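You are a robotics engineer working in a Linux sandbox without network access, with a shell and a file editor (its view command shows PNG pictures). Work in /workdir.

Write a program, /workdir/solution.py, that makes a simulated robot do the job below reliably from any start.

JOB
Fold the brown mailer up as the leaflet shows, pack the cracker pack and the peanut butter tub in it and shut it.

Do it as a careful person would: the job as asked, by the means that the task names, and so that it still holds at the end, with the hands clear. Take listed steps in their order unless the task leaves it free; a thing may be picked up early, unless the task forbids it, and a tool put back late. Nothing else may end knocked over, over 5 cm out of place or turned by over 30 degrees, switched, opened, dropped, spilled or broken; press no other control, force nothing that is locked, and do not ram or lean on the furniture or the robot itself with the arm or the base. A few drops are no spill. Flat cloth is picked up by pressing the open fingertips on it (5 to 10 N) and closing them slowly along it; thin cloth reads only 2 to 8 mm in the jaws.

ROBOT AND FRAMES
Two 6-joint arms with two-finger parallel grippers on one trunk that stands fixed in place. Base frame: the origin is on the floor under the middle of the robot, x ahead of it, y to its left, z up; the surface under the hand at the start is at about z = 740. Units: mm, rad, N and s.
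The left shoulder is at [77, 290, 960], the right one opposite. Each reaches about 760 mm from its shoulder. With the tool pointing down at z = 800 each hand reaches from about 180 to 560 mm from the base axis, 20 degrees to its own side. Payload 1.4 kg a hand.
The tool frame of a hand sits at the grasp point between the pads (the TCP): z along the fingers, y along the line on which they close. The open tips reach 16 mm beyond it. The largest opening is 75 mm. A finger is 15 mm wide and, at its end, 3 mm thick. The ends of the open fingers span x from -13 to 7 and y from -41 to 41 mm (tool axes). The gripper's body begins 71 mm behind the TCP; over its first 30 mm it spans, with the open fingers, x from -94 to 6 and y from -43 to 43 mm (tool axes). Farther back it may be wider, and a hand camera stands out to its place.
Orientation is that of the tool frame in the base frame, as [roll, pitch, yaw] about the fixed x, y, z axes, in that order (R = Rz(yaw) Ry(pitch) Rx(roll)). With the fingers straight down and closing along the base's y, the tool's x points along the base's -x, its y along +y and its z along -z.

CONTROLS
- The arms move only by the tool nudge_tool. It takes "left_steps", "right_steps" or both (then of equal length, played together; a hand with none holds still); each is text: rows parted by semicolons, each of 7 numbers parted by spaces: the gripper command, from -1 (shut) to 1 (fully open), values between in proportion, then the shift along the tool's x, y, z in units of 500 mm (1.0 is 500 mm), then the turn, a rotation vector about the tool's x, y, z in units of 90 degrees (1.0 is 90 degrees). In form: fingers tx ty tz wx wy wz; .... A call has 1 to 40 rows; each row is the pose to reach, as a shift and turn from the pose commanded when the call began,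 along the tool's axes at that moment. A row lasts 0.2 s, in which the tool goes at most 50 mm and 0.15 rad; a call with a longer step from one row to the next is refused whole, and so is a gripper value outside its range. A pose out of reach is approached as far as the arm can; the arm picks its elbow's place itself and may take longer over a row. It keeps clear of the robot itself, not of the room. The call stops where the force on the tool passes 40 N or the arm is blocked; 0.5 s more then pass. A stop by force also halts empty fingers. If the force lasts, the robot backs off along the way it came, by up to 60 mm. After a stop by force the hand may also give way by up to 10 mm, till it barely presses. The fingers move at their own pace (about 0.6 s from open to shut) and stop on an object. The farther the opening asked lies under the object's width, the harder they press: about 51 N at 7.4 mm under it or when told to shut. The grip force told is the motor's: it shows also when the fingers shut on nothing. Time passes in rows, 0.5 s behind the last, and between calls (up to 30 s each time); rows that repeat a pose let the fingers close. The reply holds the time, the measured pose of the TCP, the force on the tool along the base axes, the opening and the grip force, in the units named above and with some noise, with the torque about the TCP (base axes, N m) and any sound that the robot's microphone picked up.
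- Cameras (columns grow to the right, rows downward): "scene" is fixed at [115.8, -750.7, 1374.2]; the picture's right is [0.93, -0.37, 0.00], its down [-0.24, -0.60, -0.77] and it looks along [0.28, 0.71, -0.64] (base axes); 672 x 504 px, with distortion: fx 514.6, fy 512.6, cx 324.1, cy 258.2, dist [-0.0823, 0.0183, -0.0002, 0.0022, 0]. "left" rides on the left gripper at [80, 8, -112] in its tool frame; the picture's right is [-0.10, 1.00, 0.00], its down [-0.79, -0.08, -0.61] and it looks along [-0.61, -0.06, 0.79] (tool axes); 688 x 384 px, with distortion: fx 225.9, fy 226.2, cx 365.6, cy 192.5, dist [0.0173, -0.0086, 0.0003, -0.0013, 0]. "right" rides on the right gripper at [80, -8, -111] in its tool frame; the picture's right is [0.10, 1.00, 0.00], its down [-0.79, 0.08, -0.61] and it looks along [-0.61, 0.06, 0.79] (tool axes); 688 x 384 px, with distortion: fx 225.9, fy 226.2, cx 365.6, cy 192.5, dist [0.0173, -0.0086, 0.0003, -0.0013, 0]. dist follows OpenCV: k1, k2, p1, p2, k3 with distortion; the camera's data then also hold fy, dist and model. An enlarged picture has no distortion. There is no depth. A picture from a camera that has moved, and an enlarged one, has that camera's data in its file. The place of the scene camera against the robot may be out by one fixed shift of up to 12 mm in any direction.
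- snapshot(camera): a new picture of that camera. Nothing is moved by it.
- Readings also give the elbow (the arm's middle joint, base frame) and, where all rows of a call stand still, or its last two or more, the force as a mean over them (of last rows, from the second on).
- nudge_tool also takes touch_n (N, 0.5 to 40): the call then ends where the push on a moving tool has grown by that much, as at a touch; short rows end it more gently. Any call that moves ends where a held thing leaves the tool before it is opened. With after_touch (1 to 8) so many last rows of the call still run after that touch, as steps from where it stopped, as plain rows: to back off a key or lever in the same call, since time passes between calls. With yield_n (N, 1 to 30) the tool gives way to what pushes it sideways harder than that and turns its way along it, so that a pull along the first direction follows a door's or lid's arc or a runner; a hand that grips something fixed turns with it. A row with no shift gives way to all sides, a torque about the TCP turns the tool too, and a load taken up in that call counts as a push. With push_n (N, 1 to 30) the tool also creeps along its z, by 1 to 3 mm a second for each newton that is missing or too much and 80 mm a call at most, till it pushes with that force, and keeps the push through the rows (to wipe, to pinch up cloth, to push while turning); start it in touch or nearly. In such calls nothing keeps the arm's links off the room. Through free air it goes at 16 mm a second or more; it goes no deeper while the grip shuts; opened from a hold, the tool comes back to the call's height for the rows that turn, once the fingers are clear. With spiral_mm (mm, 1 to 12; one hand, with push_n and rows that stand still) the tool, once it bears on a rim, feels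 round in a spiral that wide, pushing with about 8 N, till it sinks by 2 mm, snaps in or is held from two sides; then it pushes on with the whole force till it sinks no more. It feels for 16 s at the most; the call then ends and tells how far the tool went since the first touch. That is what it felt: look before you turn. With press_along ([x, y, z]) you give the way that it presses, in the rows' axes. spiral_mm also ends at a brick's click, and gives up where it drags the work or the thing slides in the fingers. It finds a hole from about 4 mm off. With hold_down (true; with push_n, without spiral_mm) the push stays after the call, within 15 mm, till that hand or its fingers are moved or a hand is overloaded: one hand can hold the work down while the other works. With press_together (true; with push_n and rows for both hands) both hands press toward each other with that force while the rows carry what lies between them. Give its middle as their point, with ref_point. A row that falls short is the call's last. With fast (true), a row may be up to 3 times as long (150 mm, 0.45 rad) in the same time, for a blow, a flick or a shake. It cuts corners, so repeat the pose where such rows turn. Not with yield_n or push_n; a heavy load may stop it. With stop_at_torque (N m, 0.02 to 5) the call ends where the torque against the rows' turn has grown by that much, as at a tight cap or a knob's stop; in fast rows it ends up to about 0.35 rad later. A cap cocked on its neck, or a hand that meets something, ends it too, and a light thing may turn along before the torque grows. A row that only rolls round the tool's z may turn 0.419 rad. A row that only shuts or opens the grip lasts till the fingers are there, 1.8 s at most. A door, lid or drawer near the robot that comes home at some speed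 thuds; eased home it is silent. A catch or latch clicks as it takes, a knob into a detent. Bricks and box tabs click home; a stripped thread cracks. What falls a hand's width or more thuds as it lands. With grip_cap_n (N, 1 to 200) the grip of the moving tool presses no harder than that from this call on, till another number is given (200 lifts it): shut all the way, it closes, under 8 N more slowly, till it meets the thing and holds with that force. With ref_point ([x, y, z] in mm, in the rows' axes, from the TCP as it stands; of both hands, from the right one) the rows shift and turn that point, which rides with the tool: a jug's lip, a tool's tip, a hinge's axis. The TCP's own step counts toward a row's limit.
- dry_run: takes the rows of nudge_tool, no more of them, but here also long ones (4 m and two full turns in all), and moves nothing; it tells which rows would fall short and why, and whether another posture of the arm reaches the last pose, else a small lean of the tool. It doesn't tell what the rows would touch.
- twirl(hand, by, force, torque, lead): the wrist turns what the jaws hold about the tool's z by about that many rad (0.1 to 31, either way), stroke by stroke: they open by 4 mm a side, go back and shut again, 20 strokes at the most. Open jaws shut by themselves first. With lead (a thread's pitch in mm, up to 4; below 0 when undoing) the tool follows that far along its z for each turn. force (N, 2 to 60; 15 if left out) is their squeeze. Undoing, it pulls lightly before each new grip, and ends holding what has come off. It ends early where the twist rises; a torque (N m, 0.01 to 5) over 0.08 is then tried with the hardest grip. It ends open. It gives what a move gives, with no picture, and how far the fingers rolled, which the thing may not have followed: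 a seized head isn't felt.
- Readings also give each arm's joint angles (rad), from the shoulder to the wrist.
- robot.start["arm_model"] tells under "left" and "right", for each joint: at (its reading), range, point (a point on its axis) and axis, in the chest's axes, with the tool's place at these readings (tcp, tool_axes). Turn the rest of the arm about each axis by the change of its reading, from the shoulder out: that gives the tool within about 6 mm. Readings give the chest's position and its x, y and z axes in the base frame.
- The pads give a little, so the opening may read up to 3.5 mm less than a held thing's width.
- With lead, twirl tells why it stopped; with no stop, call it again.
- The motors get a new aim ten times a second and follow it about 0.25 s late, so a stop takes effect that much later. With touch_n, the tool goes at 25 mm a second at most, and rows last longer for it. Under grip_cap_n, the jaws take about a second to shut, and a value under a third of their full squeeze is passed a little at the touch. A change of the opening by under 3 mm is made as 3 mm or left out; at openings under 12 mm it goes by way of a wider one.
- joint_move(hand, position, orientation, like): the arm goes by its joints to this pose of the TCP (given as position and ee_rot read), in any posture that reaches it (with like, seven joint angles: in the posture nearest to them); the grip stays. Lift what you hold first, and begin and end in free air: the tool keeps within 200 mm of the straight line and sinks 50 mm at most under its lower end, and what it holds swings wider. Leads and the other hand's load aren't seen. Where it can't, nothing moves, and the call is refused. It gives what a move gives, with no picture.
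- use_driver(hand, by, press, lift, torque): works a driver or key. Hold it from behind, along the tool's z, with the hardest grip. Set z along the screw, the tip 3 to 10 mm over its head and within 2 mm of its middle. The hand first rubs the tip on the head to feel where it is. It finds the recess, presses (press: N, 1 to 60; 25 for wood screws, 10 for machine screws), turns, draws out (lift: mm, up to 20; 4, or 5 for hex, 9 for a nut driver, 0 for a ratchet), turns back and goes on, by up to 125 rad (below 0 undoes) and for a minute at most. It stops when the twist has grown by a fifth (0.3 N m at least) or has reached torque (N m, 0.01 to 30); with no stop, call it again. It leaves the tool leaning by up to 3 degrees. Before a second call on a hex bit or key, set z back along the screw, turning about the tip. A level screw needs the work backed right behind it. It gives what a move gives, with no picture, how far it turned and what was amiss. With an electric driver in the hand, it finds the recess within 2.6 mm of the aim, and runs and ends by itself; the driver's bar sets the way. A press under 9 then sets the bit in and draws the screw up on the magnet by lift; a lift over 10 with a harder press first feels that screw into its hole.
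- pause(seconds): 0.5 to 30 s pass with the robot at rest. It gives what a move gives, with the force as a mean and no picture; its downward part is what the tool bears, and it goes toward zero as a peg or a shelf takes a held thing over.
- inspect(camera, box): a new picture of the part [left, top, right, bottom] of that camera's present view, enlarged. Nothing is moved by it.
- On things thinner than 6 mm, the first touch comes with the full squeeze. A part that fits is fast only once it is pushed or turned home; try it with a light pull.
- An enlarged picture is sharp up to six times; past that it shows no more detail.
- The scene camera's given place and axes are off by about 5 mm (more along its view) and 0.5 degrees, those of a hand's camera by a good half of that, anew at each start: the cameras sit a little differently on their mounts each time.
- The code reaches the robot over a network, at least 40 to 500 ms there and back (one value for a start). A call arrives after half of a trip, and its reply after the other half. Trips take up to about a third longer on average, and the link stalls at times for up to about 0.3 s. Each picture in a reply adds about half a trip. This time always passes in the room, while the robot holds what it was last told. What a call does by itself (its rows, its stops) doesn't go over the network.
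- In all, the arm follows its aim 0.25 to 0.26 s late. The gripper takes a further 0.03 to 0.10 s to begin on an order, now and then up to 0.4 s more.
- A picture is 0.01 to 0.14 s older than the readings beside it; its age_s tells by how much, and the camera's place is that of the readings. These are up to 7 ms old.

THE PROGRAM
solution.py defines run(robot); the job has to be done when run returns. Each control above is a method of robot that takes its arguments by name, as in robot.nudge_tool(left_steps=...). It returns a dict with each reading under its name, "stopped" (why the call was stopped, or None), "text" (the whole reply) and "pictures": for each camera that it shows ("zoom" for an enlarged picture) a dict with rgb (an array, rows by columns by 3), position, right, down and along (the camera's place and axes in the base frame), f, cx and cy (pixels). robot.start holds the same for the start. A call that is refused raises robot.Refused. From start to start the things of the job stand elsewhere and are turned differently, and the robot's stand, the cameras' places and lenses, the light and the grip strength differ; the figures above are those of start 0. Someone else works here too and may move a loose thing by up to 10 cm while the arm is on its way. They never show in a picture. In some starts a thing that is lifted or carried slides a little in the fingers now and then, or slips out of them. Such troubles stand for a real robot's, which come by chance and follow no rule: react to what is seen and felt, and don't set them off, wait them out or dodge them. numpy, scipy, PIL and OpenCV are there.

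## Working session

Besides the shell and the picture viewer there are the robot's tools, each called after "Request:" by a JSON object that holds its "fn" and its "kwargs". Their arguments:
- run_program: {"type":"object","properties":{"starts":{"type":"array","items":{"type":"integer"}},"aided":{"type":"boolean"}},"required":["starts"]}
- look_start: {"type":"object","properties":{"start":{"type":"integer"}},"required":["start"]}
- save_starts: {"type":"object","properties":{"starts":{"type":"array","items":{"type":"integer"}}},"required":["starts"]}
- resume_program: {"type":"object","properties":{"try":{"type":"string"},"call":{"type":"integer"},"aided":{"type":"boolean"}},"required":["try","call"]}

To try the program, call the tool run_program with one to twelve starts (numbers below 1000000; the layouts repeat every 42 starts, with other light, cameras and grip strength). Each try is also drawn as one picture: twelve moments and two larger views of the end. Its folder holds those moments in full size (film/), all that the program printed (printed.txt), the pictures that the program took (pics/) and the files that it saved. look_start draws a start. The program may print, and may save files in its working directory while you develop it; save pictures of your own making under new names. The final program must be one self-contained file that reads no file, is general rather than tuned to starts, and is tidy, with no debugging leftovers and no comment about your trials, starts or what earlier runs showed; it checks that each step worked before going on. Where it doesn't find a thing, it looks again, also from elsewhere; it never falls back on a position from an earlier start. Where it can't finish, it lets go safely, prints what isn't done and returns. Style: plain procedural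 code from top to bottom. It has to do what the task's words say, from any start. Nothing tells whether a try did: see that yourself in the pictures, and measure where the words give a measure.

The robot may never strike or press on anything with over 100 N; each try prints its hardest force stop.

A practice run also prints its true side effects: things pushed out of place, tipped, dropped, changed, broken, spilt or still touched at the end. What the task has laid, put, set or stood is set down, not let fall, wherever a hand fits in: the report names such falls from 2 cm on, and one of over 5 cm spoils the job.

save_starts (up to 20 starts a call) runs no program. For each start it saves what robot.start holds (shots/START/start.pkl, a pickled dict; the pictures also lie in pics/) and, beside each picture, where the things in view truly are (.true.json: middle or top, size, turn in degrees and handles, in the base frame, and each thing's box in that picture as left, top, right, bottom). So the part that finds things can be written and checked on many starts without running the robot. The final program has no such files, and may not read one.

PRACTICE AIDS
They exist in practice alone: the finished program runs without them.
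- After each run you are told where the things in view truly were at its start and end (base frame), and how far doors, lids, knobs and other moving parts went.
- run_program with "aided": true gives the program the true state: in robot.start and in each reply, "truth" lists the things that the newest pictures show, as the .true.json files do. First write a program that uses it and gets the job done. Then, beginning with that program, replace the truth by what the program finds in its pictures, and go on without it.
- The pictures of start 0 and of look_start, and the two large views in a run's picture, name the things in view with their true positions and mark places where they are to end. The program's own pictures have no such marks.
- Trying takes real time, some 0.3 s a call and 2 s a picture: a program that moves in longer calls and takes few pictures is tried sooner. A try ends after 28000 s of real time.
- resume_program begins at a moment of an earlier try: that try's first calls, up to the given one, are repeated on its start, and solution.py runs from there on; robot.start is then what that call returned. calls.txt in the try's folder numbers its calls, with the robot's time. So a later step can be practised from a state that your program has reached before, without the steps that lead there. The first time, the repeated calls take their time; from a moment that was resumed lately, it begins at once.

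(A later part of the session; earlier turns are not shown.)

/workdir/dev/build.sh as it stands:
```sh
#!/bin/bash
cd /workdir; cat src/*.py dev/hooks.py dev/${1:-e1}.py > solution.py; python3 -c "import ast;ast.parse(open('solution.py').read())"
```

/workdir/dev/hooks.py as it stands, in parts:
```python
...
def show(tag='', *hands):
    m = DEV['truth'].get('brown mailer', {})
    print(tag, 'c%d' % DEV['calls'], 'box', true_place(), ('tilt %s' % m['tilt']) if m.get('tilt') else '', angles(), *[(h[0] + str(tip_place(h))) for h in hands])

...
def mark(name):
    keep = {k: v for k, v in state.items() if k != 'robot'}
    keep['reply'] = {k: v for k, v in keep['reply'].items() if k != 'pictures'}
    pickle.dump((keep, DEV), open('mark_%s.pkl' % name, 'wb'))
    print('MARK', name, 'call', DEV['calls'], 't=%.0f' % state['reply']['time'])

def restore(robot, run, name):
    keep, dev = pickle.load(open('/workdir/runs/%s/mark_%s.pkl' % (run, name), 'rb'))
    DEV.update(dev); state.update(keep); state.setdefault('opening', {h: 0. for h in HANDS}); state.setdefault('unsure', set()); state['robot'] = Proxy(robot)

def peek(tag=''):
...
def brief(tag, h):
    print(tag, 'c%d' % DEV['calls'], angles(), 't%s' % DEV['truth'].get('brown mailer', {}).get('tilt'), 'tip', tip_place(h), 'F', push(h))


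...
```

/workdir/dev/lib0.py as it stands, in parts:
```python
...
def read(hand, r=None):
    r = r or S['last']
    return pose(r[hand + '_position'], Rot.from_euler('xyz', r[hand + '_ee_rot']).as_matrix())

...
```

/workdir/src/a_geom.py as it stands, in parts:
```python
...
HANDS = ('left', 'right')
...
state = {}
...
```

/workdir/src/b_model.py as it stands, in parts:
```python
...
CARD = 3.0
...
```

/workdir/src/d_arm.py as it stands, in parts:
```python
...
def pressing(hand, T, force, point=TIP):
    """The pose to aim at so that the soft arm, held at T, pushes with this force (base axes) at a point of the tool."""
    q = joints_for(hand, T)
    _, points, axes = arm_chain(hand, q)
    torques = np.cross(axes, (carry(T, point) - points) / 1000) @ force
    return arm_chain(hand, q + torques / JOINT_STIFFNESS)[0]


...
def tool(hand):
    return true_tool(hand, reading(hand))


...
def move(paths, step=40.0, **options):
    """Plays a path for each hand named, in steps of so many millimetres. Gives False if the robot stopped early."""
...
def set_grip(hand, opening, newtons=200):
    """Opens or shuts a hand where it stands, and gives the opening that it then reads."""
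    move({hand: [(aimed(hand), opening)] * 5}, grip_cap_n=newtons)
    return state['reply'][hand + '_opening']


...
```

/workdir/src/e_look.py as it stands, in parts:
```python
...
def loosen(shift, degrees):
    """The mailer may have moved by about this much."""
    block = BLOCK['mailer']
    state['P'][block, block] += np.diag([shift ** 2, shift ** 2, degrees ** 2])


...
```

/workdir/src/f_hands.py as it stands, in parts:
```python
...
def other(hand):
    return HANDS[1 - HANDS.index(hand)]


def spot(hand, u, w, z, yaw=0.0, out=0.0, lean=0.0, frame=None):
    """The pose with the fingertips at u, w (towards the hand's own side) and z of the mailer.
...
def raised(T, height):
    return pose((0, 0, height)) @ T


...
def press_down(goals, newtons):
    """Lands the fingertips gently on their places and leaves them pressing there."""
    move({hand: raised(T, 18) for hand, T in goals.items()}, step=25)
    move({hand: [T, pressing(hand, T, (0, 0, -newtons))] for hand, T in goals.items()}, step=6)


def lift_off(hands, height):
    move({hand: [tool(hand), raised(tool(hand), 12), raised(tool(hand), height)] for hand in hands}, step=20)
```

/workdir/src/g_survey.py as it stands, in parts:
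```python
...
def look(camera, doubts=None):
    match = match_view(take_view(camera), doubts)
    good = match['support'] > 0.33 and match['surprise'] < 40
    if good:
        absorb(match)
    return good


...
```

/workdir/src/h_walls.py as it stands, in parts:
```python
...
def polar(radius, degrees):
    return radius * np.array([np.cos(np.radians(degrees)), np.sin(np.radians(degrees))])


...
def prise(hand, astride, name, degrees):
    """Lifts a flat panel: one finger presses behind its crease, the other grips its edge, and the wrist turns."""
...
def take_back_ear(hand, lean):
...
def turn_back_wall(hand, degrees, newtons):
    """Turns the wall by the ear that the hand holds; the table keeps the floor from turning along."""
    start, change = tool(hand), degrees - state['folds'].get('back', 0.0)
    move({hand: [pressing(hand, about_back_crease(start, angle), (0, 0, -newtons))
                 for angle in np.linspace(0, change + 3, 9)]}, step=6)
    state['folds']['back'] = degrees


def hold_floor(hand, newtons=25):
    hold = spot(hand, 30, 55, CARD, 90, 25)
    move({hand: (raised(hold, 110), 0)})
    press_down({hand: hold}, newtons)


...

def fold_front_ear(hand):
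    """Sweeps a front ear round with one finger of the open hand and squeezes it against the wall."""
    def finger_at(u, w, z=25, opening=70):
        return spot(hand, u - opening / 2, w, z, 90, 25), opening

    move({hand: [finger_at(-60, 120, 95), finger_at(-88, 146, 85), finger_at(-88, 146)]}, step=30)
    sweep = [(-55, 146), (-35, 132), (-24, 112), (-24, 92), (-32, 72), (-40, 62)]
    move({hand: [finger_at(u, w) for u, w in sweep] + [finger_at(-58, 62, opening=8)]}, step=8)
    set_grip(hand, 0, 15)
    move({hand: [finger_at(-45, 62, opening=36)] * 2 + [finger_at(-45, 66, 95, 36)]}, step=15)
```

Request:
{"fn": "resume_program", "kwargs": {"try": "033_start16", "call": 72, "aided": true}}

```text
start 16: the program ran to its end; ended at 212 s after 36 calls; force stops 3, the hardest at 46 N; side effects: none; picture: runs/037_start16/film.png
truly, at the start (base frame, mm): brown mailer middle [317.0, -63.0, 741.0], turned -121.0 degrees; cracker pack middle [428.0, -468.0, 749.0], turned 176.0 degrees; brown mailer inside top [321.0, -65.0, 743.0], turned -121.0 degrees; peanut butter tub middle [460.0, 274.0, 752.0], turned -111.0 degrees; brown mailer left front ear middle [302.0, 104.0, 741.0], turned to -0.0 degrees (shut 90.0, open 0.0); brown mailer left outer wall middle [392.0, 60.0, 741.0], turned to 0.0 degrees (shut 90.0, open 0.0); brown mailer left wall top middle [411.0, 92.0, 741.0], turned to 0.0 degrees (shut 90.0, open 0.0); brown mailer left inner wall middle [431.0, 124.0, 741.0], turned to 0.0 degrees (shut 90.0, open 0.0); brown mailer front wall middle [231.0, -10.0, 741.0], turned to 0.0 degrees (shut 90.0, open 0.0); brown mailer right outer wall middle [243.0, -185.0, 741.0], turned to 0.0 degrees (shut 90.0, open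 0.0); brown mailer right back ear middle [333.0, -230.0, 741.0], turned to 0.0 degrees (shut 90.0, open 0.0); brown mailer left back ear middle [473.0, 1.0, 741.0], turned to 0.0 degrees (shut 90.0, open 0.0); brown mailer right wall top middle [223.0, -217.0, 741.0], turned to 0.0 degrees (shut 90.0, open 0.0); brown mailer right inner wall middle [204.0, -249.0, 741.0], turned to 0.0 degrees (shut 90.0, open 0.0); brown mailer right front ear middle [162.0, -126.0, 741.0], turned to -0.0 degrees (shut 90.0, open 0.0); brown mailer back wall middle [404.0, -115.0, 741.0], turned to -0.0 degrees (shut 90.0, open 0.0)
truly, at the end (base frame, mm): brown mailer middle [445.0, -106.0, 742.0], turned -92.0 degrees; cracker pack middle [428.0, -468.0, 749.0], turned 176.0 degrees; brown mailer inside top [449.0, -106.0, 744.0], turned -92.0 degrees; peanut butter tub middle [460.0, 274.0, 752.0], turned -111.0 degrees; brown mailer right front ear middle [354.0, -234.0, 773.0], turned to -27.3 degrees (shut 90.0, open 0.0); brown mailer left front ear middle [360.0, 27.0, 772.0], turned to -34.6 degrees (shut 90.0, open 0.0); brown mailer front wall middle [372.0, -103.0, 776.0], turned to 79.3 degrees (shut 90.0, open 0.0); brown mailer left wall top middle [451.0, 75.0, 742.0], turned to 0.2 degrees (shut 90.0, open 0.0); brown mailer right outer wall middle [439.0, -249.0, 742.0], turned to 0.3 degrees (shut 90.0, open 0.0); brown mailer left inner wall middle [453.0, 112.0, 742.0], turned to -0.0 degrees (shut 90.0, open 0.0); brown mailer right back ear middle [517.0, -214.0, 785.0], turned to 90.3 degrees (shut 90.0, open 0.0); brown mailer left outer wall middle [450.0, 37.0, 742.0], turned to -0.0 degrees (shut 90.0, open 0.0); brown mailer right wall top middle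 [438.0, -287.0, 742.0], turned to 0.1 degrees (shut 90.0, open 0.0); brown mailer right inner wall middle [436.0, -324.0, 743.0], turned to -0.0 degrees (shut 90.0, open 0.0); brown mailer left back ear middle [525.0, -3.0, 785.0], turned to 88.7 degrees (shut 90.0, open 0.0); brown mailer back wall middle [539.0, -110.0, 761.0], turned to 35.2 degrees (shut 90.0, open 0.0)
truly, parts that move: brown mailer left front ear turns from 90 (shut) to 0 (open) degrees: -0 at the start, -69.2 to -0 on the way, -34.6 at the end; brown mailer left outer wall turns from 90 (shut) to 0 (open) degrees: 0 at the start, 0 to 0.1 on the way, -0 at the end; brown mailer left wall top turns from 90 (shut) to 0 (open) degrees: 0 at the start, 0 to 0.3 on the way, 0.2 at the end; brown mailer left inner wall turns from 90 (shut) to 0 (open) degrees: 0 at the start, 0 to 0 on the way, -0 at the end; brown mailer front wall turns from 90 (shut) to 0 (open) degrees: 0 at the start, 0 to 159.5 on the way, 79.3 at the end; brown mailer right outer wall turns from 90 (shut) to 0 (open) degrees: 0 at the start, 0 to 0.5 on the way, 0.3 at the end; brown mailer right back ear turns from 90 (shut) to 0 (open) degrees: 0 at the start, 0 to 90.7 on the way, 90.3 at the end; brown mailer left back ear turns from 90 (shut) to 0 (open) degrees: 0 at the start, 0 to 88.8 on the way, 88.7 at the end
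  LIMIT call 82 right [0.63, 1.11, 1.24, 1.53, 1.16, -1.15] in prise 816
prised c82 box [362. -48.   1.]  F=20 B=35 lbe=89 rbe=91
  look 83 right ok sup 0.57 surp 1 est-true [-4.6  4.8  1. ] F=19(20)
front c91 box [367. -50.   4.]  F=84 B=36 lfe=-35 lbe=89 rfe=-35 rbe=90
MARK front call 91 t=171
  STOP call 92 stopped in row 7 (right hand): the force on the tool passed its limit at 40 N (the readings are from after the stop); the commanded pose is now the me
  STOP call 93 stopped in row 6 (right hand): the force on the tool passed its limit at 46 N (the readings are from after the stop); the commanded pose is now the me
ear c95 box [392. -41.   7.]  F=84 B=35 lfe=-34 lbe=89 rfe=-27 rbe=90
  STOP call 101 stopped in row 9 (left hand): the force on the tool passed its limit at 40 N (the readings are from after the stop); the commanded pose is now the mea
ear c104 box [ 448. -105.   -3.]  F=82 B=35 lfe=-42 lbe=89 rfe=-27 rbe=90
 c108 box [ 445. -106.   -2.]  F=79 B=35 lfe=-35 lbe=89 rfe=-27 rbe=90
MARK fronts call 108 t=211
```

```bash
cd /workdir
python3 - <<'E'
s=open('src/h_walls.py').read()
a=s.index('def fold_front_ear')
s=s[:a]+'''def fold_front_ear(hand):
    """Sweeps a front ear round with one finger and squeezes it against the wall with the other."""
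    def jaws(degrees, z=36, radius=42):
        w, u = polar(radius, degrees) + (105, -66.5) + polar(6, degrees - 90)
        front = min(u, -84)
        return spot(hand, (u + front) / 2, w, z, 90, 25), u - front

    start = state['folds'][hand + ' front ear'] - 22
    move({hand: [jaws(start, 100), jaws(start, 75)]}, step=30)
    move({hand: [jaws(degrees) for degrees in np.linspace(start, 165, 12)] + [(spot(hand, -68, 62, 36, 90, 25), 14)]}, step=8)
    set_grip(hand, 0, 20)
    move({hand: [jaws(degrees) for degrees in (165, 150, 130, 110, 90, 75)] + [jaws(75, 100)]}, step=12)
'''
open('src/h_walls.py','w').write(s)
E
cat > dev/e1.py <<'E'

def run(robot):
    restore(robot,'037_start16','front')
    D={'left back ear':4,'right back ear':4,'back':6,'left front ear':12,'right front ear':12,'front':8}
    state['folds'].update({'left front ear':-30,'right front ear':-30,'front':85}); loosen(4,2)
    move({'right':(spot('right',-40,150,120,50,20,0),0)})
    look('right',D)
    fold_front_ear('right'); show('ear')
    move({'right':(spot('right',-40,150,120,50,20,0),0)})
    lift_off(['left'],110); move({'left':spot('left',-40,150,120,50,20)})
    state['folds']['right front ear']=90; loosen(3,2); look('left',D); look('right',D)
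    hold_floor('right')
    fold_front_ear('left'); show('ear')
    move({'left':spot('left',-40,150,120,50,20)})
    lift_off(['right'],110)
    move({k:(spot(k,-40,150,120,50,20,0),0) for k in HANDS})
    state['folds']['left front ear']=90; loosen(3,2)
    look('left',D); look('right',D); show()
    mark('fronts')
E
dev/build.sh
```

```text
(no output)
```

Request:
{"fn": "resume_program", "kwargs": {"try": "037_start16", "call": 91, "aided": true}}

```text
start 16: the program ran to its end; ended at 221 s after 23 calls; force stops 0; side effects: none; picture: runs/038_start16/film.png
truly, at the start (base frame, mm): brown mailer middle [317.0, -63.0, 741.0], turned -121.0 degrees; cracker pack middle [428.0, -468.0, 749.0], turned 176.0 degrees; brown mailer inside top [321.0, -65.0, 743.0], turned -121.0 degrees; peanut butter tub middle [460.0, 274.0, 752.0], turned -111.0 degrees; brown mailer left front ear middle [302.0, 104.0, 741.0], turned to -0.0 degrees (shut 90.0, open 0.0); brown mailer left outer wall middle [392.0, 60.0, 741.0], turned to 0.0 degrees (shut 90.0, open 0.0); brown mailer left wall top middle [411.0, 92.0, 741.0], turned to 0.0 degrees (shut 90.0, open 0.0); brown mailer left inner wall middle [431.0, 124.0, 741.0], turned to 0.0 degrees (shut 90.0, open 0.0); brown mailer front wall middle [231.0, -10.0, 741.0], turned to 0.0 degrees (shut 90.0, open 0.0); brown mailer right outer wall middle [243.0, -185.0, 741.0], turned to 0.0 degrees (shut 90.0, open 0.0); brown mailer right back ear middle [333.0, -230.0, 741.0], turned to 0.0 degrees (shut 90.0, open 0.0); brown mailer left back ear middle [473.0, 1.0, 741.0], turned to 0.0 degrees (shut 90.0, open 0.0); brown mailer right wall top middle [223.0, -217.0, 741.0], turned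 to 0.0 degrees (shut 90.0, open 0.0); brown mailer right inner wall middle [204.0, -249.0, 741.0], turned to 0.0 degrees (shut 90.0, open 0.0); brown mailer right front ear middle [162.0, -126.0, 741.0], turned to -0.0 degrees (shut 90.0, open 0.0); brown mailer back wall middle [404.0, -115.0, 741.0], turned to -0.0 degrees (shut 90.0, open 0.0)
truly, at the end (base frame, mm): brown mailer middle [373.0, -49.0, 742.0], turned -86.0 degrees; cracker pack middle [428.0, -468.0, 749.0], turned 176.0 degrees; brown mailer inside top [377.0, -49.0, 743.0], turned -86.0 degrees; peanut butter tub middle [460.0, 274.0, 752.0], turned -111.0 degrees; brown mailer left front ear middle [293.0, 81.0, 774.0], turned to -1.8 degrees (shut 90.0, open 0.0); brown mailer right front ear middle [312.0, -188.0, 775.0], turned to -0.1 degrees (shut 90.0, open 0.0); brown mailer right outer wall middle [382.0, -192.0, 742.0], turned to 0.2 degrees (shut 90.0, open 0.0); brown mailer right wall top middle [384.0, -229.0, 742.0], turned to 0.7 degrees (shut 90.0, open 0.0); brown mailer left outer wall middle [363.0, 94.0, 742.0], turned to 0.0 degrees (shut 90.0, open 0.0); brown mailer left wall top middle [361.0, 132.0, 742.0], turned to 0.8 degrees (shut 90.0, open 0.0); brown mailer right inner wall middle [387.0, -267.0, 742.0], turned to 0.2 degrees (shut 90.0, open 0.0); brown mailer right back ear middle [455.0, -148.0, 785.0], turned to 90.4 degrees (shut 90.0, open 0.0); brown mailer left inner wall middle [358.0, 169.0, 742.0], turned to -0.0 degrees (shut 90.0, open 0.0); brown mailer left back ear middle [441.0, 61.0, 785.0], turned to 88.7 degrees (shut 90.0, open 0.0); brown mailer front wall middle [303.0, -53.0, 776.0], turned to 84.4 degrees (shut 90.0, open 0.0); brown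 mailer right lid wing middle [556.0, -160.0, 820.0], turned to 0.1 degrees (shut 90.0, open 0.0)
truly, parts that move: brown mailer left front ear turns from 90 (shut) to 0 (open) degrees: -0 at the start, -69.2 to 11.1 on the way, -1.8 at the end; brown mailer left outer wall turns from 90 (shut) to 0 (open) degrees: 0 at the start, 0 to 0.9 on the way, 0 at the end; brown mailer left wall top turns from 90 (shut) to 0 (open) degrees: 0 at the start, 0 to 1.3 on the way, 0.8 at the end; brown mailer left inner wall turns from 90 (shut) to 0 (open) degrees: 0 at the start, 0 to 0 on the way, -0 at the end; brown mailer front wall turns from 90 (shut) to 0 (open) degrees: 0 at the start, 0 to 159.5 on the way, 84.4 at the end; brown mailer right outer wall turns from 90 (shut) to 0 (open) degrees: 0 at the start, -0.5 to 0.8 on the way, 0.2 at the end; brown mailer right back ear turns from 90 (shut) to 0 (open) degrees: 0 at the start, 0 to 90.7 on the way, 90.4 at the end; brown mailer left back ear turns from 90 (shut) to 0 (open) degrees: 0 at the start, 0 to 88.8 on the way, 88.7 at the end
  look 93 right ok sup 0.71 surp 4 est-true [-4.3  5.   0.7] lbe=88(89) rbe=90(90) B=36(36) lfe=-34(-35) rfe=-34(-35) F=84(84)
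ear c97 box [370. -50.   5.]  F=84 B=36 lfe=-34 lbe=89 rbe=90
  look 101 left ok sup 0.66 surp 1 est-true [-7.2  4.7  1.1] lbe=88(89) rbe=90(90) B=34(36) lfe=-34(-34) rfe=93(1) F=85(84)
  look 102 right ok sup 0.70 surp 3 est-true [-5.8  5.3  1.3] lbe=88(89) rbe=90(90) B=35(36) lfe=-33(-34) rfe=94(1) F=83(84)
ear c109 box [373. -49.   4.]  F=84 B=36 lfe=-2 lbe=89 rbe=90
  look 113 left ok sup 0.70 surp 1 est-true [-6.5  4.5  1. ] lbe=87(89) rbe=90(90) B=35(36) lfe=96(-2) rfe=99(-0) F=83(84)
  look 114 right ok sup 0.60 surp 1 est-true [-6.5  4.6  1. ] lbe=87(89) rbe=90(90) B=35(36) lfe=118(-2) rfe=96(-0) F=85(84)
 c114 box [373. -49.   4.]  F=84 B~36 lfe=-2 lbe=89 rbe=90
MARK fronts call 114 t=220
```

```bash
cd /workdir; cat > dev/e1.py <<'E'

def run(robot):
    restore(robot,'037_start16','front')
    D={'left back ear':4,'right back ear':4,'back':6,'left front ear':12,'right front ear':12,'front':8}
    state['folds'].update({'left front ear':-30,'right front ear':-30,'front':85}); loosen(4,2)
    move({'right':(spot('right',-40,150,120,50,20,0),0)})
    look('right',D); hand='right'
    def jaws(degrees, z=36, radius=42):
        w, u = polar(radius, degrees) + (105, -66.5) + polar(6, degrees - 90)
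        front = min(u, -84)
        return spot(hand, (u + front) / 2, w, z, 90, 25), u - front
    start = state['folds'][hand + ' front ear'] - 22
    move({hand: [jaws(start, 100), jaws(start, 75)]}, step=30)
    for d in (start,-20,0,15,30,45,60,80):
        move({hand:jaws(d)},step=8); brief(int(d),hand)
E
dev/build.sh
```

```text
(no output)
```

Request:
{"fn": "resume_program", "kwargs": {"try": "037_start16", "call": 91, "aided": true}}

```text
start 16: the program ran to its end; ended at 185 s after 11 calls; force stops 0; side effects: taster is still touched; taster right front ear is still touched; picture: runs/039_start16/film.png
truly, at the start (base frame, mm): brown mailer middle [317.0, -63.0, 741.0], turned -121.0 degrees; cracker pack middle [428.0, -468.0, 749.0], turned 176.0 degrees; brown mailer inside top [321.0, -65.0, 743.0], turned -121.0 degrees; peanut butter tub middle [460.0, 274.0, 752.0], turned -111.0 degrees; brown mailer left front ear middle [302.0, 104.0, 741.0], turned to -0.0 degrees (shut 90.0, open 0.0); brown mailer left outer wall middle [392.0, 60.0, 741.0], turned to 0.0 degrees (shut 90.0, open 0.0); brown mailer left wall top middle [411.0, 92.0, 741.0], turned to 0.0 degrees (shut 90.0, open 0.0); brown mailer left inner wall middle [431.0, 124.0, 741.0], turned to 0.0 degrees (shut 90.0, open 0.0); brown mailer front wall middle [231.0, -10.0, 741.0], turned to 0.0 degrees (shut 90.0, open 0.0); brown mailer right outer wall middle [243.0, -185.0, 741.0], turned to 0.0 degrees (shut 90.0, open 0.0); brown mailer right back ear middle [333.0, -230.0, 741.0], turned to 0.0 degrees (shut 90.0, open 0.0); brown mailer left back ear middle [473.0, 1.0, 741.0], turned to 0.0 degrees (shut 90.0, open 0.0); brown mailer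 right wall top middle [223.0, -217.0, 741.0], turned to 0.0 degrees (shut 90.0, open 0.0); brown mailer right inner wall middle [204.0, -249.0, 741.0], turned to 0.0 degrees (shut 90.0, open 0.0); brown mailer right front ear middle [162.0, -126.0, 741.0], turned to -0.0 degrees (shut 90.0, open 0.0); brown mailer back wall middle [404.0, -115.0, 741.0], turned to -0.0 degrees (shut 90.0, open 0.0)
truly, at the end (base frame, mm): brown mailer middle [367.0, -49.0, 743.0], turned -86.0 degrees; cracker pack middle [428.0, -468.0, 749.0], turned 176.0 degrees; brown mailer right front ear middle [328.0, -186.0, 774.0], turned to 15.3 degrees (shut 90.0, open 0.0); brown mailer left back ear middle [436.0, 61.0, 785.0], turned to 88.8 degrees (shut 90.0, open 0.0); brown mailer left outer wall middle [358.0, 93.0, 742.0], turned to 1.3 degrees (shut 90.0, open 0.0); brown mailer back wall middle [462.0, -43.0, 764.0], turned to 35.8 degrees (shut 90.0, open 0.0); brown mailer right outer wall middle [376.0, -192.0, 743.0], turned to -4.1 degrees (shut 90.0, open 0.0); brown mailer right wall top middle [379.0, -230.0, 741.0], turned to 3.1 degrees (shut 90.0, open 0.0); brown mailer front wall middle [312.0, -52.0, 776.0], turned to 109.7 degrees (shut 90.0, open 0.0); brown mailer right inner wall middle [381.0, -267.0, 741.0], turned to 0.0 degrees (shut 90.0, open 0.0); brown mailer left wall top middle [356.0, 131.0, 742.0], turned to 0.3 degrees (shut 90.0, open 0.0); brown mailer left front ear middle [288.0, 76.0, 778.0], turned to -34.8 degrees (shut 90.0, open 0.0); brown mailer left inner wall middle [353.0, 168.0, 742.0], turned to -0.0 degrees (shut 90.0, open 0.0); brown mailer right back ear middle [449.0, -148.0, 789.0], turned to 90.5 degrees (shut 90.0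, open 0.0); brown mailer left lid wing middle [535.0, 86.0, 820.0], turned to 0.1 degrees (shut 90.0, open 0.0); brown mailer lid middle [542.0, -37.0, 821.0], turned to -0.5 degrees (shut 90.0, open 0.0)
truly, parts that move: brown mailer left front ear turns from 90 (shut) to 0 (open) degrees: -0 at the start, -34.8 to -0 on the way, -34.8 at the end; brown mailer left outer wall turns from 90 (shut) to 0 (open) degrees: 0 at the start, 0 to 1.3 on the way, 1.3 at the end; brown mailer left wall top turns from 90 (shut) to 0 (open) degrees: 0 at the start, 0 to 0.3 on the way, 0.3 at the end; brown mailer left inner wall turns from 90 (shut) to 0 (open) degrees: 0 at the start, 0 to 0 on the way, -0 at the end; brown mailer front wall turns from 90 (shut) to 0 (open) degrees: 0 at the start, 0 to 109.7 on the way, 109.7 at the end; brown mailer right outer wall turns from 90 (shut) to 0 (open) degrees: 0 at the start, -4.1 to 0 on the way, -4.1 at the end; brown mailer right back ear turns from 90 (shut) to 0 (open) degrees: 0 at the start, 0 to 90.5 on the way, 90.5 at the end; brown mailer left back ear turns from 90 (shut) to 0 (open) degrees: 0 at the start, 0 to 88.8 on the way, 88.8 at the end
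  look 93 right ok sup 0.72 surp 4 est-true [-4.6  4.6  0.7] lbe=88(89) rbe=91(90) B=36(36) lfe=-34(-35) rfe=-34(-35) F=84(84)
-56 c95 F=84 B=36 lfe=-35 lbe=89 rfe=-31 rbe~90 t0 tip [-104.   123.4   37.7] F [ 0.3 -0.8 -2.3]
-20 c96 F=84 B=36 lfe=-35 lbe=89 rfe=-11 rbe~90 t0 tip [-89.3 142.1  36.5] F [ 0.4  0.  -0.5]
0 c97 F=89 B=36 lfe=-35 lbe=89 rbe=90 t0 tip [-82.1 145.5  36.2] F [0.4 0.5 0.3]
15 c98 F=94 B=36 lfe=-35 lbe=89 rfe=6 rbe=90 t0 tip [-78.  146.1  36.1] F [0.4 0.7 1.4]
30 c99 F=97 B=36 lfe=-35 lbe=89 rfe=15 rbe=90 t0 tip [-75.3 144.7  35.4] F [0.7 0.4 0.9]
45 c100 F=101 B=36 lfe=-35 lbe=89 rfe=15 rbe=90 t0 tip [-76.5 143.5  36.2] F [ 1.6 -0.9 -1.3]
60 c101 F=106 B=36 lfe=-35 lbe=89 rfe=15 rbe=90 ro=-3 rt=2 t1 tip [-76.3 141.6  34.9] F [ 1.9 -2.1 -1.4]
80 c102 F=110 B=36 lfe=-35 lbe=89 rfe=15 rbe=90 ro=-4 rt=3 t1 tip [-79.9 135.6  33.3] F [ 2.8 -3.8 -4.4]
```

```bash
cd /workdir; python3 - <<'E'
s=open('src/h_walls.py').read()
a=s.index('def fold_front_ear')
s=s[:a]+'''def on_front_wall(hand, w):
    return spot(hand, -72.5, w, 42, 90, 27, 8)


def hold_front_wall(hand):
    grasp = on_front_wall(hand, 72)
    move({hand: [(raised(grasp, 60), 40), raised(grasp, 35)]})
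    move({hand: grasp}, step=15)
    set_grip(hand, 0)
    move({hand: pressing(hand, tool(hand), (0, 0, -10))}, step=8)


def ear_jaws(hand, degrees, z=38):
    """One finger behind a front ear that stands at this angle, the other in front of the wall."""
    w, u = polar(42, degrees) + (105, -72) + polar(6, degrees - 90)
    front = min(u, -86)
    return spot(hand, (u + front) / 2, w, z, 90, 27, 4), u - front


def fold_front_ear(hand):
    """Sweeps a front ear round with one finger and squeezes it against the wall with the other."""
    start = state['folds'][hand + ' front ear'] - 22
    move({hand: [ear_jaws(hand, start, 100), ear_jaws(hand, start, 75)]}, step=30)
    move({hand: [ear_jaws(hand, degrees) for degrees in np.linspace(start, 165, 12)] + [(on_front_wall(hand, 64), 20)]}, step=8)
    return set_grip(hand, 0)


def leave_front_ear(hand):
    move({hand: [(on_front_wall(hand, 64), 0)] + [(on_front_wall(hand, 64), 22)] * 3})
    move({hand: [ear_jaws(hand, degrees) for degrees in (165, 150, 130, 110, 90, 70)] + [ear_jaws(hand, 70, 100)]}, step=12)
'''
open('src/h_walls.py','w').write(s)
E
cat > dev/e1.py <<'E'

def run(robot):
    restore(robot,'037_start16','front')
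    D={'left back ear':4,'right back ear':4,'back':6,'left front ear':12,'right front ear':12,'front':8}
    state['folds'].update({'left front ear':-30,'right front ear':-30,'front':85}); loosen(4,2)
    move({'right':(spot('right',-40,150,120,50,20,0),0)})
    lift_off(['left'],110); move({'left':spot('left',-40,150,120,50,20)})
    look('right',D); look('left',D)
    hold_front_wall('left'); brief('held','left')
    print(fold_front_ear('right')); brief('ear','right')
    move({'right':pressing('right',tool('right'),(0,0,-10))},step=8)
    set_grip('left',36); lift_off(['left'],60); show()
    print(fold_front_ear('left')); brief('ear','left')
    leave_front_ear('right'); leave_front_ear('left')
    move({k:(spot(k,-40,150,120,50,20,0),0) for k in HANDS})
    state['folds'].update({'left front ear':92,'right front ear':92}); loosen(3,2)
    look('left',D); look('right',D); show()
    mark('fronts')
E
dev/build.sh
```

```text
(no output)
```

Request:
{"fn": "resume_program", "kwargs": {"try": "037_start16", "call": 91, "aided": true}}

```text
start 16: the program ran to its end; ended at 221 s after 25 calls; force stops 0; side effects: none; picture: runs/040_start16/film.png
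truly, at the start (base frame, mm): brown mailer middle [317.0, -63.0, 741.0], turned -121.0 degrees; cracker pack middle [428.0, -468.0, 749.0], turned 176.0 degrees; brown mailer inside top [321.0, -65.0, 743.0], turned -121.0 degrees; peanut butter tub middle [460.0, 274.0, 752.0], turned -111.0 degrees; brown mailer left front ear middle [302.0, 104.0, 741.0], turned to -0.0 degrees (shut 90.0, open 0.0); brown mailer left outer wall middle [392.0, 60.0, 741.0], turned to 0.0 degrees (shut 90.0, open 0.0); brown mailer left wall top middle [411.0, 92.0, 741.0], turned to 0.0 degrees (shut 90.0, open 0.0); brown mailer left inner wall middle [431.0, 124.0, 741.0], turned to 0.0 degrees (shut 90.0, open 0.0); brown mailer front wall middle [231.0, -10.0, 741.0], turned to 0.0 degrees (shut 90.0, open 0.0); brown mailer right outer wall middle [243.0, -185.0, 741.0], turned to 0.0 degrees (shut 90.0, open 0.0); brown mailer right back ear middle [333.0, -230.0, 741.0], turned to 0.0 degrees (shut 90.0, open 0.0); brown mailer left back ear middle [473.0, 1.0, 741.0], turned to 0.0 degrees (shut 90.0, open 0.0); brown mailer right wall top middle [223.0, -217.0, 741.0], turned to 0.0 degrees (shut 90.0, open 0.0); brown mailer right inner wall middle [204.0, -249.0, 741.0], turned to 0.0 degrees (shut 90.0, open 0.0); brown mailer right front ear middle [162.0, -126.0, 741.0], turned to -0.0 degrees (shut 90.0, open 0.0); brown mailer back wall middle [404.0, -115.0, 741.0], turned to -0.0 degrees (shut 90.0, open 0.0)
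truly, at the end (base frame, mm): brown mailer middle [367.0, -55.0, 742.0], turned -83.0 degrees; cracker pack middle [428.0, -468.0, 749.0], turned 176.0 degrees; brown mailer inside top [371.0, -54.0, 743.0], turned -83.0 degrees; peanut butter tub middle [460.0, 274.0, 752.0], turned -111.0 degrees; brown mailer right front ear middle [334.0, -157.0, 780.0], turned to 103.4 degrees (shut 90.0, open 0.0); brown mailer left front ear middle [311.0, 38.0, 780.0], turned to 102.1 degrees (shut 90.0, open 0.0); brown mailer left wall top middle [345.0, 125.0, 742.0], turned to 0.2 degrees (shut 90.0, open 0.0); brown mailer left outer wall middle [350.0, 87.0, 742.0], turned to 0.0 degrees (shut 90.0, open 0.0); brown mailer right outer wall middle [384.0, -197.0, 742.0], turned to 0.0 degrees (shut 90.0, open 0.0); brown mailer right wall top middle [389.0, -234.0, 742.0], turned to 0.1 degrees (shut 90.0, open 0.0); brown mailer left inner wall middle [340.0, 162.0, 742.0], turned to -0.0 degrees (shut 90.0, open 0.0); brown mailer left back ear middle [429.0, 59.0, 785.0], turned to 88.7 degrees (shut 90.0, open 0.0); brown mailer right inner wall middle [393.0, -271.0, 742.0], turned to -0.0 degrees (shut 90.0, open 0.0); brown mailer right back ear middle [455.0, -150.0, 785.0], turned to 90.2 degrees (shut 90.0, open 0.0); brown mailer front wall middle [294.0, -64.0, 775.0], turned to 77.8 degrees (shut 90.0, open 0.0); brown mailer left lid wing middle [527.0, 89.0, 820.0], turned to 0.1 degrees (shut 90.0, open 0.0)
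truly, parts that move: brown mailer left front ear turns from 90 (shut) to 0 (open) degrees: -0 at the start, -34.8 to 172.1 on the way, 102.1 at the end; brown mailer left outer wall turns from 90 (shut) to 0 (open) degrees: 0 at the start, 0 to 0.2 on the way, 0 at the end; brown mailer left wall top turns from 90 (shut) to 0 (open) degrees: 0 at the start, 0 to 0.3 on the way, 0.2 at the end; brown mailer left inner wall turns from 90 (shut) to 0 (open) degrees: 0 at the start, 0 to 0 on the way, -0 at the end; brown mailer front wall turns from 90 (shut) to 0 (open) degrees: 0 at the start, 0 to 84 on the way, 77.8 at the end; brown mailer right outer wall turns from 90 (shut) to 0 (open) degrees: 0 at the start, 0 to 0 on the way, 0 at the end; brown mailer right back ear turns from 90 (shut) to 0 (open) degrees: 0 at the start, 0 to 90.5 on the way, 90.2 at the end; brown mailer left back ear turns from 90 (shut) to 0 (open) degrees: 0 at the start, 0 to 88.8 on the way, 88.7 at the end
  look 95 right ok sup 0.72 surp 4 est-true [-4.6  5.3  0.7] lbe=88(89) rbe=90(90) B=36(36) lfe=-34(-35) rfe=-34(-35) F=84(84)
  look 96 left ok sup 0.69 surp 0 est-true [-5.   5.4  0.8] lbe=88(89) rbe=90(90) B=35(36) lfe=-35(-35) rfe=-35(-35) F=86(84)
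held c100 F=82 B=36 lfe=-35 lbe=89 rfe=-35 rbe=90 t0 tip [-74.9  71.8  42.7] F [ 0.3 -0.1 -9.5]
8.0
ear c103 F=82 B=36 lfe=-35 lbe=89 rfe=172 rbe=90 t0 tip [-62.7  65.9  44.1] F [-1.7 -0.4  1.1]
 c106 box [370. -45.   7.]  F=82 B=36 lfe=-35 lbe=89 rfe=172 rbe=90
7.6
ear c109 F=82 B=35 lfe=172 lbe=89 rfe=172 rbe=90 t0 tip [-65.   67.5  40.1] F [-1.3 -0.6  0.6]
  look 115 left ok sup 0.71 surp 6 est-true [-5.2  5.   1.3] lbe=88(89) rbe=90(90) B=34(36) lfe=104(102) rfe=99(103) F=79(78)
  look 116 right ok sup 0.69 surp 1 est-true [-5.2  5.2  1.2] lbe=88(89) rbe=90(90) B=36(36) lfe=102(102) rfe=105(103) F=80(78)
 c116 box [367. -55.   7.]  F=78 B~36 lfe=102 lbe=89 rfe=103 rbe=90
MARK fronts call 116 t=221
```

```bash
cd /workdir
cat > dev/e1.py <<'E'

def jaws(hand,w,z,opening,out,lean,u=0):
    w,z=polar(opening/2,-out)+(w,z)
    return spot(hand,u,w,z,0,out,lean),opening

def run(robot):
    restore(robot,'040_start16','fronts')
    D={'back':6,'front':4}
    for h in HANDS:
        prise(h,spot(h,0,216.5,1.5,0,2.2,0),h+' inner',50); state['folds'].update({h+' inner':16,h+' top':2}); loosen(2,1)
        move({h:(spot(h,-20,170,120,20,20,0),36)}); look(h,{h+' inner':8,h+' top':4}); show()
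    mark('prised')
    print(take_back_ear('right',0)); turn_back_wall('right',62,5); brief('62','right')
    loosen(2,1); look('left',D)
    print(take_back_ear('left',3)); set_grip('right',36); move({'right':[raised(tool('right'),45),spot('right',-20,200,130,0,20,15)]},step=20)
    turn_back_wall('left',89,15); brief('90','left')
    loosen(2,1); look('right',D); show()
    mark('kept')
    h='right'
    move({h:[jaws(h,268,90,0,35,5),jaws(h,262,22,0,35,5)]},step=25)
    for k in [(245,9,0,35,5),(236,12,0,35,5),(230,35,10,35,10),(215,65,40,35,15),(195,92,60,35,25),(165,110,75,35,30),(125,119,75,35,30),(88,117,75,35,30),(65,102,75,35,30),(55,76,68,25,30),(59,50,58,15,30),(73,31,42,7,30),(92,21,21,0,30)]:
        move({h:jaws(h,*k)},step=8); brief(k[:2],h)
    print(set_grip(h,0)); brief('sq',h)
    print(set_grip(h,30)); brief('open',h)
    mark('rolled')
E
dev/build.sh
```

```text
(no output)
```

Request:
{"fn": "resume_program", "kwargs": {"try": "040_start16", "call": 116, "aided": true}}

```text
start 16: the program ran to its end; ended at 327 s after 53 calls; force stops 0; side effects: taster left back ear is still touched; taster right side is still touched; taster right inner is still touched; taster left dust is still touched; picture: runs/041_start16/film.png
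truly, at the start (base frame, mm): brown mailer middle [317.0, -63.0, 741.0], turned -121.0 degrees; cracker pack middle [428.0, -468.0, 749.0], turned 176.0 degrees; brown mailer inside top [321.0, -65.0, 743.0], turned -121.0 degrees; peanut butter tub middle [460.0, 274.0, 752.0], turned -111.0 degrees; brown mailer left front ear middle [302.0, 104.0, 741.0], turned to -0.0 degrees (shut 90.0, open 0.0); brown mailer left outer wall middle [392.0, 60.0, 741.0], turned to 0.0 degrees (shut 90.0, open 0.0); brown mailer left wall top middle [411.0, 92.0, 741.0], turned to 0.0 degrees (shut 90.0, open 0.0); brown mailer left inner wall middle [431.0, 124.0, 741.0], turned to 0.0 degrees (shut 90.0, open 0.0); brown mailer front wall middle [231.0, -10.0, 741.0], turned to 0.0 degrees (shut 90.0, open 0.0); brown mailer right outer wall middle [243.0, -185.0, 741.0], turned to 0.0 degrees (shut 90.0, open 0.0); brown mailer right back ear middle [333.0, -230.0, 741.0], turned to 0.0 degrees (shut 90.0, open 0.0); brown mailer left back ear middle [473.0, 1.0, 741.0], turned to 0.0 degrees (shut 90.0, open 0.0); brown mailer right wall top middle [223.0, -217.0, 741.0], turned to 0.0 degrees (shut 90.0, open 0.0); brown mailer right inner wall middle [204.0, -249.0, 741.0], turned to 0.0 degrees (shut 90.0, open 0.0); brown mailer right front ear middle [162.0, -126.0, 741.0], turned to -0.0 degrees (shut 90.0, open 0.0); brown mailer back wall middle [404.0, -115.0, 741.0], turned to -0.0 degrees (shut 90.0, open 0.0)
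truly, at the end (base frame, mm): brown mailer middle [373.0, -50.0, 741.0], turned -81.0 degrees; cracker pack middle [428.0, -468.0, 749.0], turned 176.0 degrees; brown mailer inside top [377.0, -49.0, 743.0], turned -81.0 degrees; peanut butter tub middle [460.0, 274.0, 752.0], turned -111.0 degrees; brown mailer right wall top middle [389.0, -156.0, 814.0], turned to -5.3 degrees (shut 90.0, open 0.0); brown mailer right inner wall middle [385.0, -127.0, 800.0], turned to 124.4 degrees (shut 90.0, open 0.0); brown mailer left back ear middle [391.0, 60.0, 774.0], turned to 88.2 degrees (shut 90.0, open 0.0); brown mailer right outer wall middle [390.0, -156.0, 776.0], turned to 90.9 degrees (shut 90.0, open 0.0); brown mailer right back ear middle [425.0, -136.0, 774.0], turned to 112.9 degrees (shut 90.0, open 0.0); brown mailer left front ear middle [315.0, 41.0, 779.0], turned to 101.7 degrees (shut 90.0, open 0.0); brown mailer right front ear middle [347.0, -158.0, 779.0], turned to 95.1 degrees (shut 90.0, open 0.0); brown mailer left outer wall middle [350.0, 91.0, 742.0], turned to 0.1 degrees (shut 90.0, open 0.0); brown mailer left wall top middle [344.0, 129.0, 742.0], turned to -0.7 degrees (shut 90.0, open 0.0); brown mailer right lid wing middle [460.0, -161.0, 876.0], turned to -2.5 degrees (shut 90.0, open 0.0); brown mailer left lid wing middle [420.0, 82.0, 876.0], turned to -1.0 degrees (shut 90.0, open 0.0); brown mailer left inner wall middle [339.0, 164.0, 752.0], turned to 18.4 degrees (shut 90.0, open 0.0)
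truly, parts that move: brown mailer left front ear turns from 90 (shut) to 0 (open) degrees: -0 at the start, -34.8 to 172.1 on the way, 101.7 at the end; brown mailer left outer wall turns from 90 (shut) to 0 (open) degrees: 0 at the start, -0.1 to 0.2 on the way, 0.1 at the end; brown mailer left wall top turns from 90 (shut) to 0 (open) degrees: 0 at the start, -1.1 to 2.5 on the way, -0.7 at the end; brown mailer left inner wall turns from 90 (shut) to 0 (open) degrees: 0 at the start, 0 to 47.3 on the way, 18.4 at the end; brown mailer front wall turns from 90 (shut) to 0 (open) degrees: 0 at the start, 0 to 84 on the way, 77.8 at the end; brown mailer right outer wall turns from 90 (shut) to 0 (open) degrees: 0 at the start, -0.1 to 91.3 on the way, 90.9 at the end; brown mailer right back ear turns from 90 (shut) to 0 (open) degrees: 0 at the start, 0 to 130.4 on the way, 112.9 at the end; brown mailer left back ear turns from 90 (shut) to 0 (open) degrees: 0 at the start, 0 to 94.2 on the way, 88.2 at the end
 call 138 t=271
True
62 c143 F~78 B=65 lfe=102 lbe=92 li=18 rfe=103 rbe=90 ri=18 t0 tip [ 46.1 106.5  52.3] F [ 0.8 -0.1 -6.1]
  look 144 left ok sup 0.67 surp 2 est-true [-6.   4.2  0.6] B=64(65) F=80(78)
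True
90 c152 F=78 B=92 L=-6 lfe=102 lbe=90 li=18 rfe~103 rbe~90 ri=18 t0 tip [ 21.3 104.9  34.7] F [  1.7  -0.6 -16.4]
  look 153 right ok sup 0.76 surp 0 est-true [-6.2  4.6  1.9] B=88(92) F=78(78)
 c153 box [367. -53.   6.]  F=78 B=92 L=-6 lfe=102 lbe=90 li=18 rfe~103 rbe~90 ri=18
MARK kept call 153 t=296
(245, 9) c155 F=78 B=92 L=-5 lfe=102 lbe=90 li=18 rfe~103 rbe~90 ri=18 t0 tip [  1.7 248.5  11.5] F [ 0.2 -1.3 -1.7]
(236, 12) c156 F=78 B=92 L=-5 lfe=102 lbe=90 li=18 rfe~103 rbe~90 ri=18 t0 tip [ -1.6 242.1  10.4] F [ 0.4 -2.2 -2.1]
(230, 35) c157 F=78 B=92 L=-5 lfe=102 lbe=90 li=18 rfe~103 rbe~90 ro=3 rt=4 ri=27 t0 tip [ -0.6 239.9  28.2] F [ 0.7 -1.6 -0.4]
(215, 65) c158 F=78 B=92 L=-5 lfe=102 lbe=90 li=18 rfe~103 rbe~90 ro=11 rt=9 ri=35 t0 tip [  0.3 234.8  49.9] F [ 0.5 -0.9  0.1]
(195, 92) c159 F=78 B=92 L=-5 lfe=102 lbe=90 li=18 rfe~103 rbe~90 ro=23 rt=10 ri=37 t0 tip [ -0.2 226.4  70.7] F [ 0.4 -1.6  0.5]
(165, 110) c160 F~78 B=92 L~-5 lfe=102 lbe=90 li=18 rfe=103 rbe~90 ro=38 rt=12 ri=42 t0 tip [ -0.7 199.5  87.1] F [ 1.1 -1.5 -1. ]
(125, 119) c161 F~78 B=92 L~-5 lfe=102 lbe=90 li~18 rfe=103 rbe=90 ro=62 rt=10 ri=38 t0 tip [  3.2 159.3  97.8] F [ 0.8 -1.7 -2. ]
(88, 117) c162 F~78 B=92 L~-5 lfe=102 lbe=90 li~18 rfe=103 rbe=90 ro=83 rt=9 ri=36 rw=-2 t0 tip [  2.9 121.3  97.8] F [ 1.8 -2.3 -2.9]
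(65, 102) c163 F~78 B=92 L~-5 lfe=102 lbe=90 li~18 rfe=103 rbe=90 ro=87 rt=13 ri=51 rw=-3 t0 tip [ 4.1 99.7 84. ] F [ 1.5 -2.6 -3.1]
(55, 76) c164 F~78 B=92 L~-5 lfe=102 lbe=90 li~18 rfe=103 rbe=90 ro=89 rt=13 ri=77 rw=-3 t0 tip [ 6.1 86.8 68.9] F [ 1.9 -2.2 -5.2]
(59, 50) c165 F~78 B=92 L~-5 lfe=102 lbe=90 li~18 rfe=103 rbe=90 ro=90 rt=9 ri=98 rw=-2 t0 tip [ 9.2 82.3 57.3] F [  4.5  -2.2 -10.7]
(73, 31) c166 F~78 B=92 L~-5 lfe=102 lbe=88 li~18 rfe=103 rbe=112 ro=91 rt=6 ri=103 rw=-2 t0 tip [23.8 86.  63.2] F [ 11.7  -4.  -23.7]
(92, 21) c167 F~78 B=92 L~-5 lfe=102 lbe=88 li~18 rfe=102 rbe=130 ro=91 ri=112 rw=-2 t0 tip [23.1 86.7 59.4] F [ 12.7  -1.  -24.8]
36.9
sq c168 F~78 B=92 L~-5 lfe=102 lbe=88 li~18 rfe=97 rbe=122 ro=91 rt=-10 ri=124 rw=-3 t0 tip [24.  88.4 59.2] F [ 12.   -1.2 -23.9]
33.4
open c169 F~78 B~92 L~-5 lfe=102 lbe=88 li=18 rfe=95 rbe=113 ro=91 rt=-5 ri=124 rw=-2 t0 tip [25.3 90.1 60.3] F [ 12.4  -1.5 -24.6]
MARK rolled call 169 t=327
```

```bash
cd /workdir; python3 dev/draw.py 041 164,165,166 fr 1.5 "(0,-80,70)"; head -12 runs/041_start16/printed.txt | cut -c1-200
```

```text
  look 127 left ok sup 0.70 surp 2 est-true [-6.4  2.8  0.9] li=13(18) lt=2(-1)
 c127 box [367. -54.   7.]  F=78 B~36 lfe=102 lbe=92 li=18 rfe=103 rbe=90
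  look 138 right ok sup 0.70 surp 4 est-true [-6.1  5.9  1.5] ri=16(18) rt=2(-1)
 c138 box [367. -53.   7.]  F=78 B~36 lfe=102 lbe=92 li=18 rfe=103 rbe=91 ri=18
MARK prised call 138 t=271
True
62 c143 F~78 B=65 lfe=102 lbe=92 li=18 rfe=103 rbe=90 ri=18 t0 tip [ 46.1 106.5  52.3] F [ 0.8 -0.1 -6.1]
  look 144 left ok sup 0.67 surp 2 est-true [-6.   4.2  0.6] B=64(65) F=80(78)
True
90 c152 F=78 B=92 L=-6 lfe=102 lbe=90 li=18 rfe~103 rbe~90 ri=18 t0 tip [ 21.3 104.9  34.7] F [  1.7  -0.6 -16.4]
  look 153 right ok sup 0.76 surp 0 est-true [-6.2  4.6  1.9] B=88(92) F=78(78)
 c153 box [367. -53.   6.]  F=78 B=92 L=-6 lfe=102 lbe=90 li=18 rfe~103 rbe~90 ri=18
```

View /tmp/a.png

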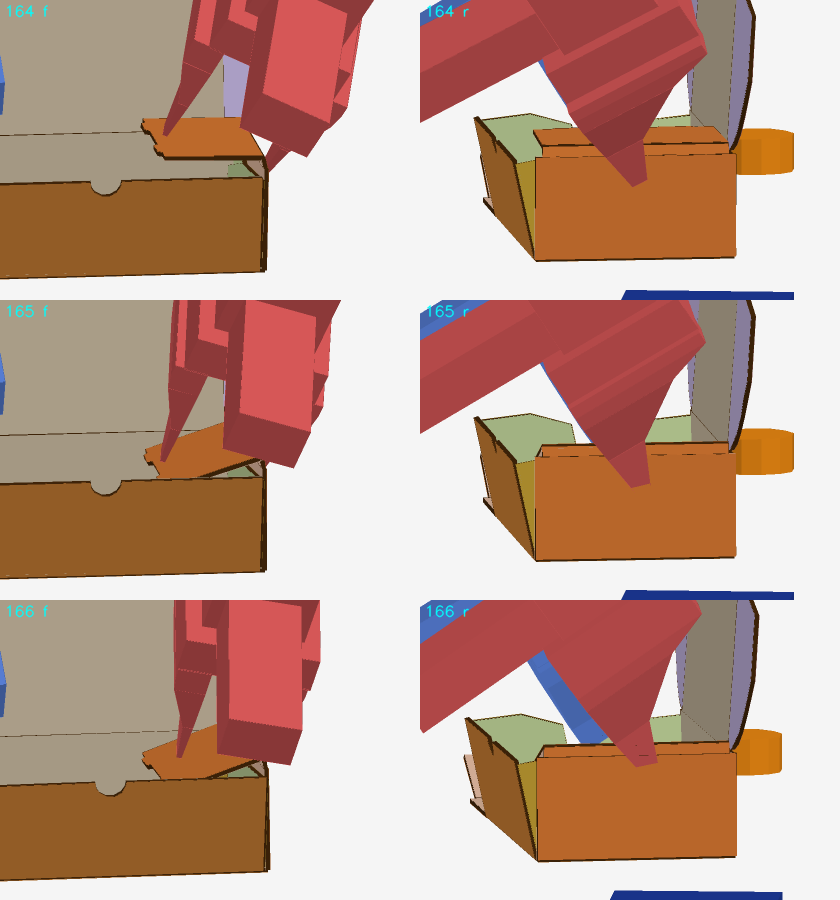

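```bash
cd /workdir
cat > dev/e1.py <<'E'

def jaws(hand,w,z,opening,out,lean,u=0):
    w,z=polar(opening/2,-out)+(w,z)
    return spot(hand,u,w,z,0,out,lean),opening

def run(robot):
    restore(robot,'041_start16','prised')
    hold=spot('left',15,30,CARD,90,15); move({'left':(raised(hold,110),0)}); press_down({'left':hold},20)
    h='right'
    move({h:[jaws(h,268,90,0,35,5),jaws(h,262,22,0,35,5)]},step=25)
    for k in [(243,9,0,35,5),(230,22,0,35,5),(212,38,0,25,5),(190,45,0,15,5),(165,42,0,15,5),(145,30,0,15,5),(135,15,0,15,5),(133,3,0,15,5),(133,-20,0,15,5)]:
        move({h:jaws(h,*k)},step=8); brief(k[:2],h)
    move({h:[jaws(h,135,10,0,15,5),jaws(h,160,45,0,15,5),jaws(h,200,55,0,15,5),jaws(h,210,100,0,15,5)]},step=12); brief('rel',h)
    peek()
E
dev/build.sh
```

```text
(no output)
```

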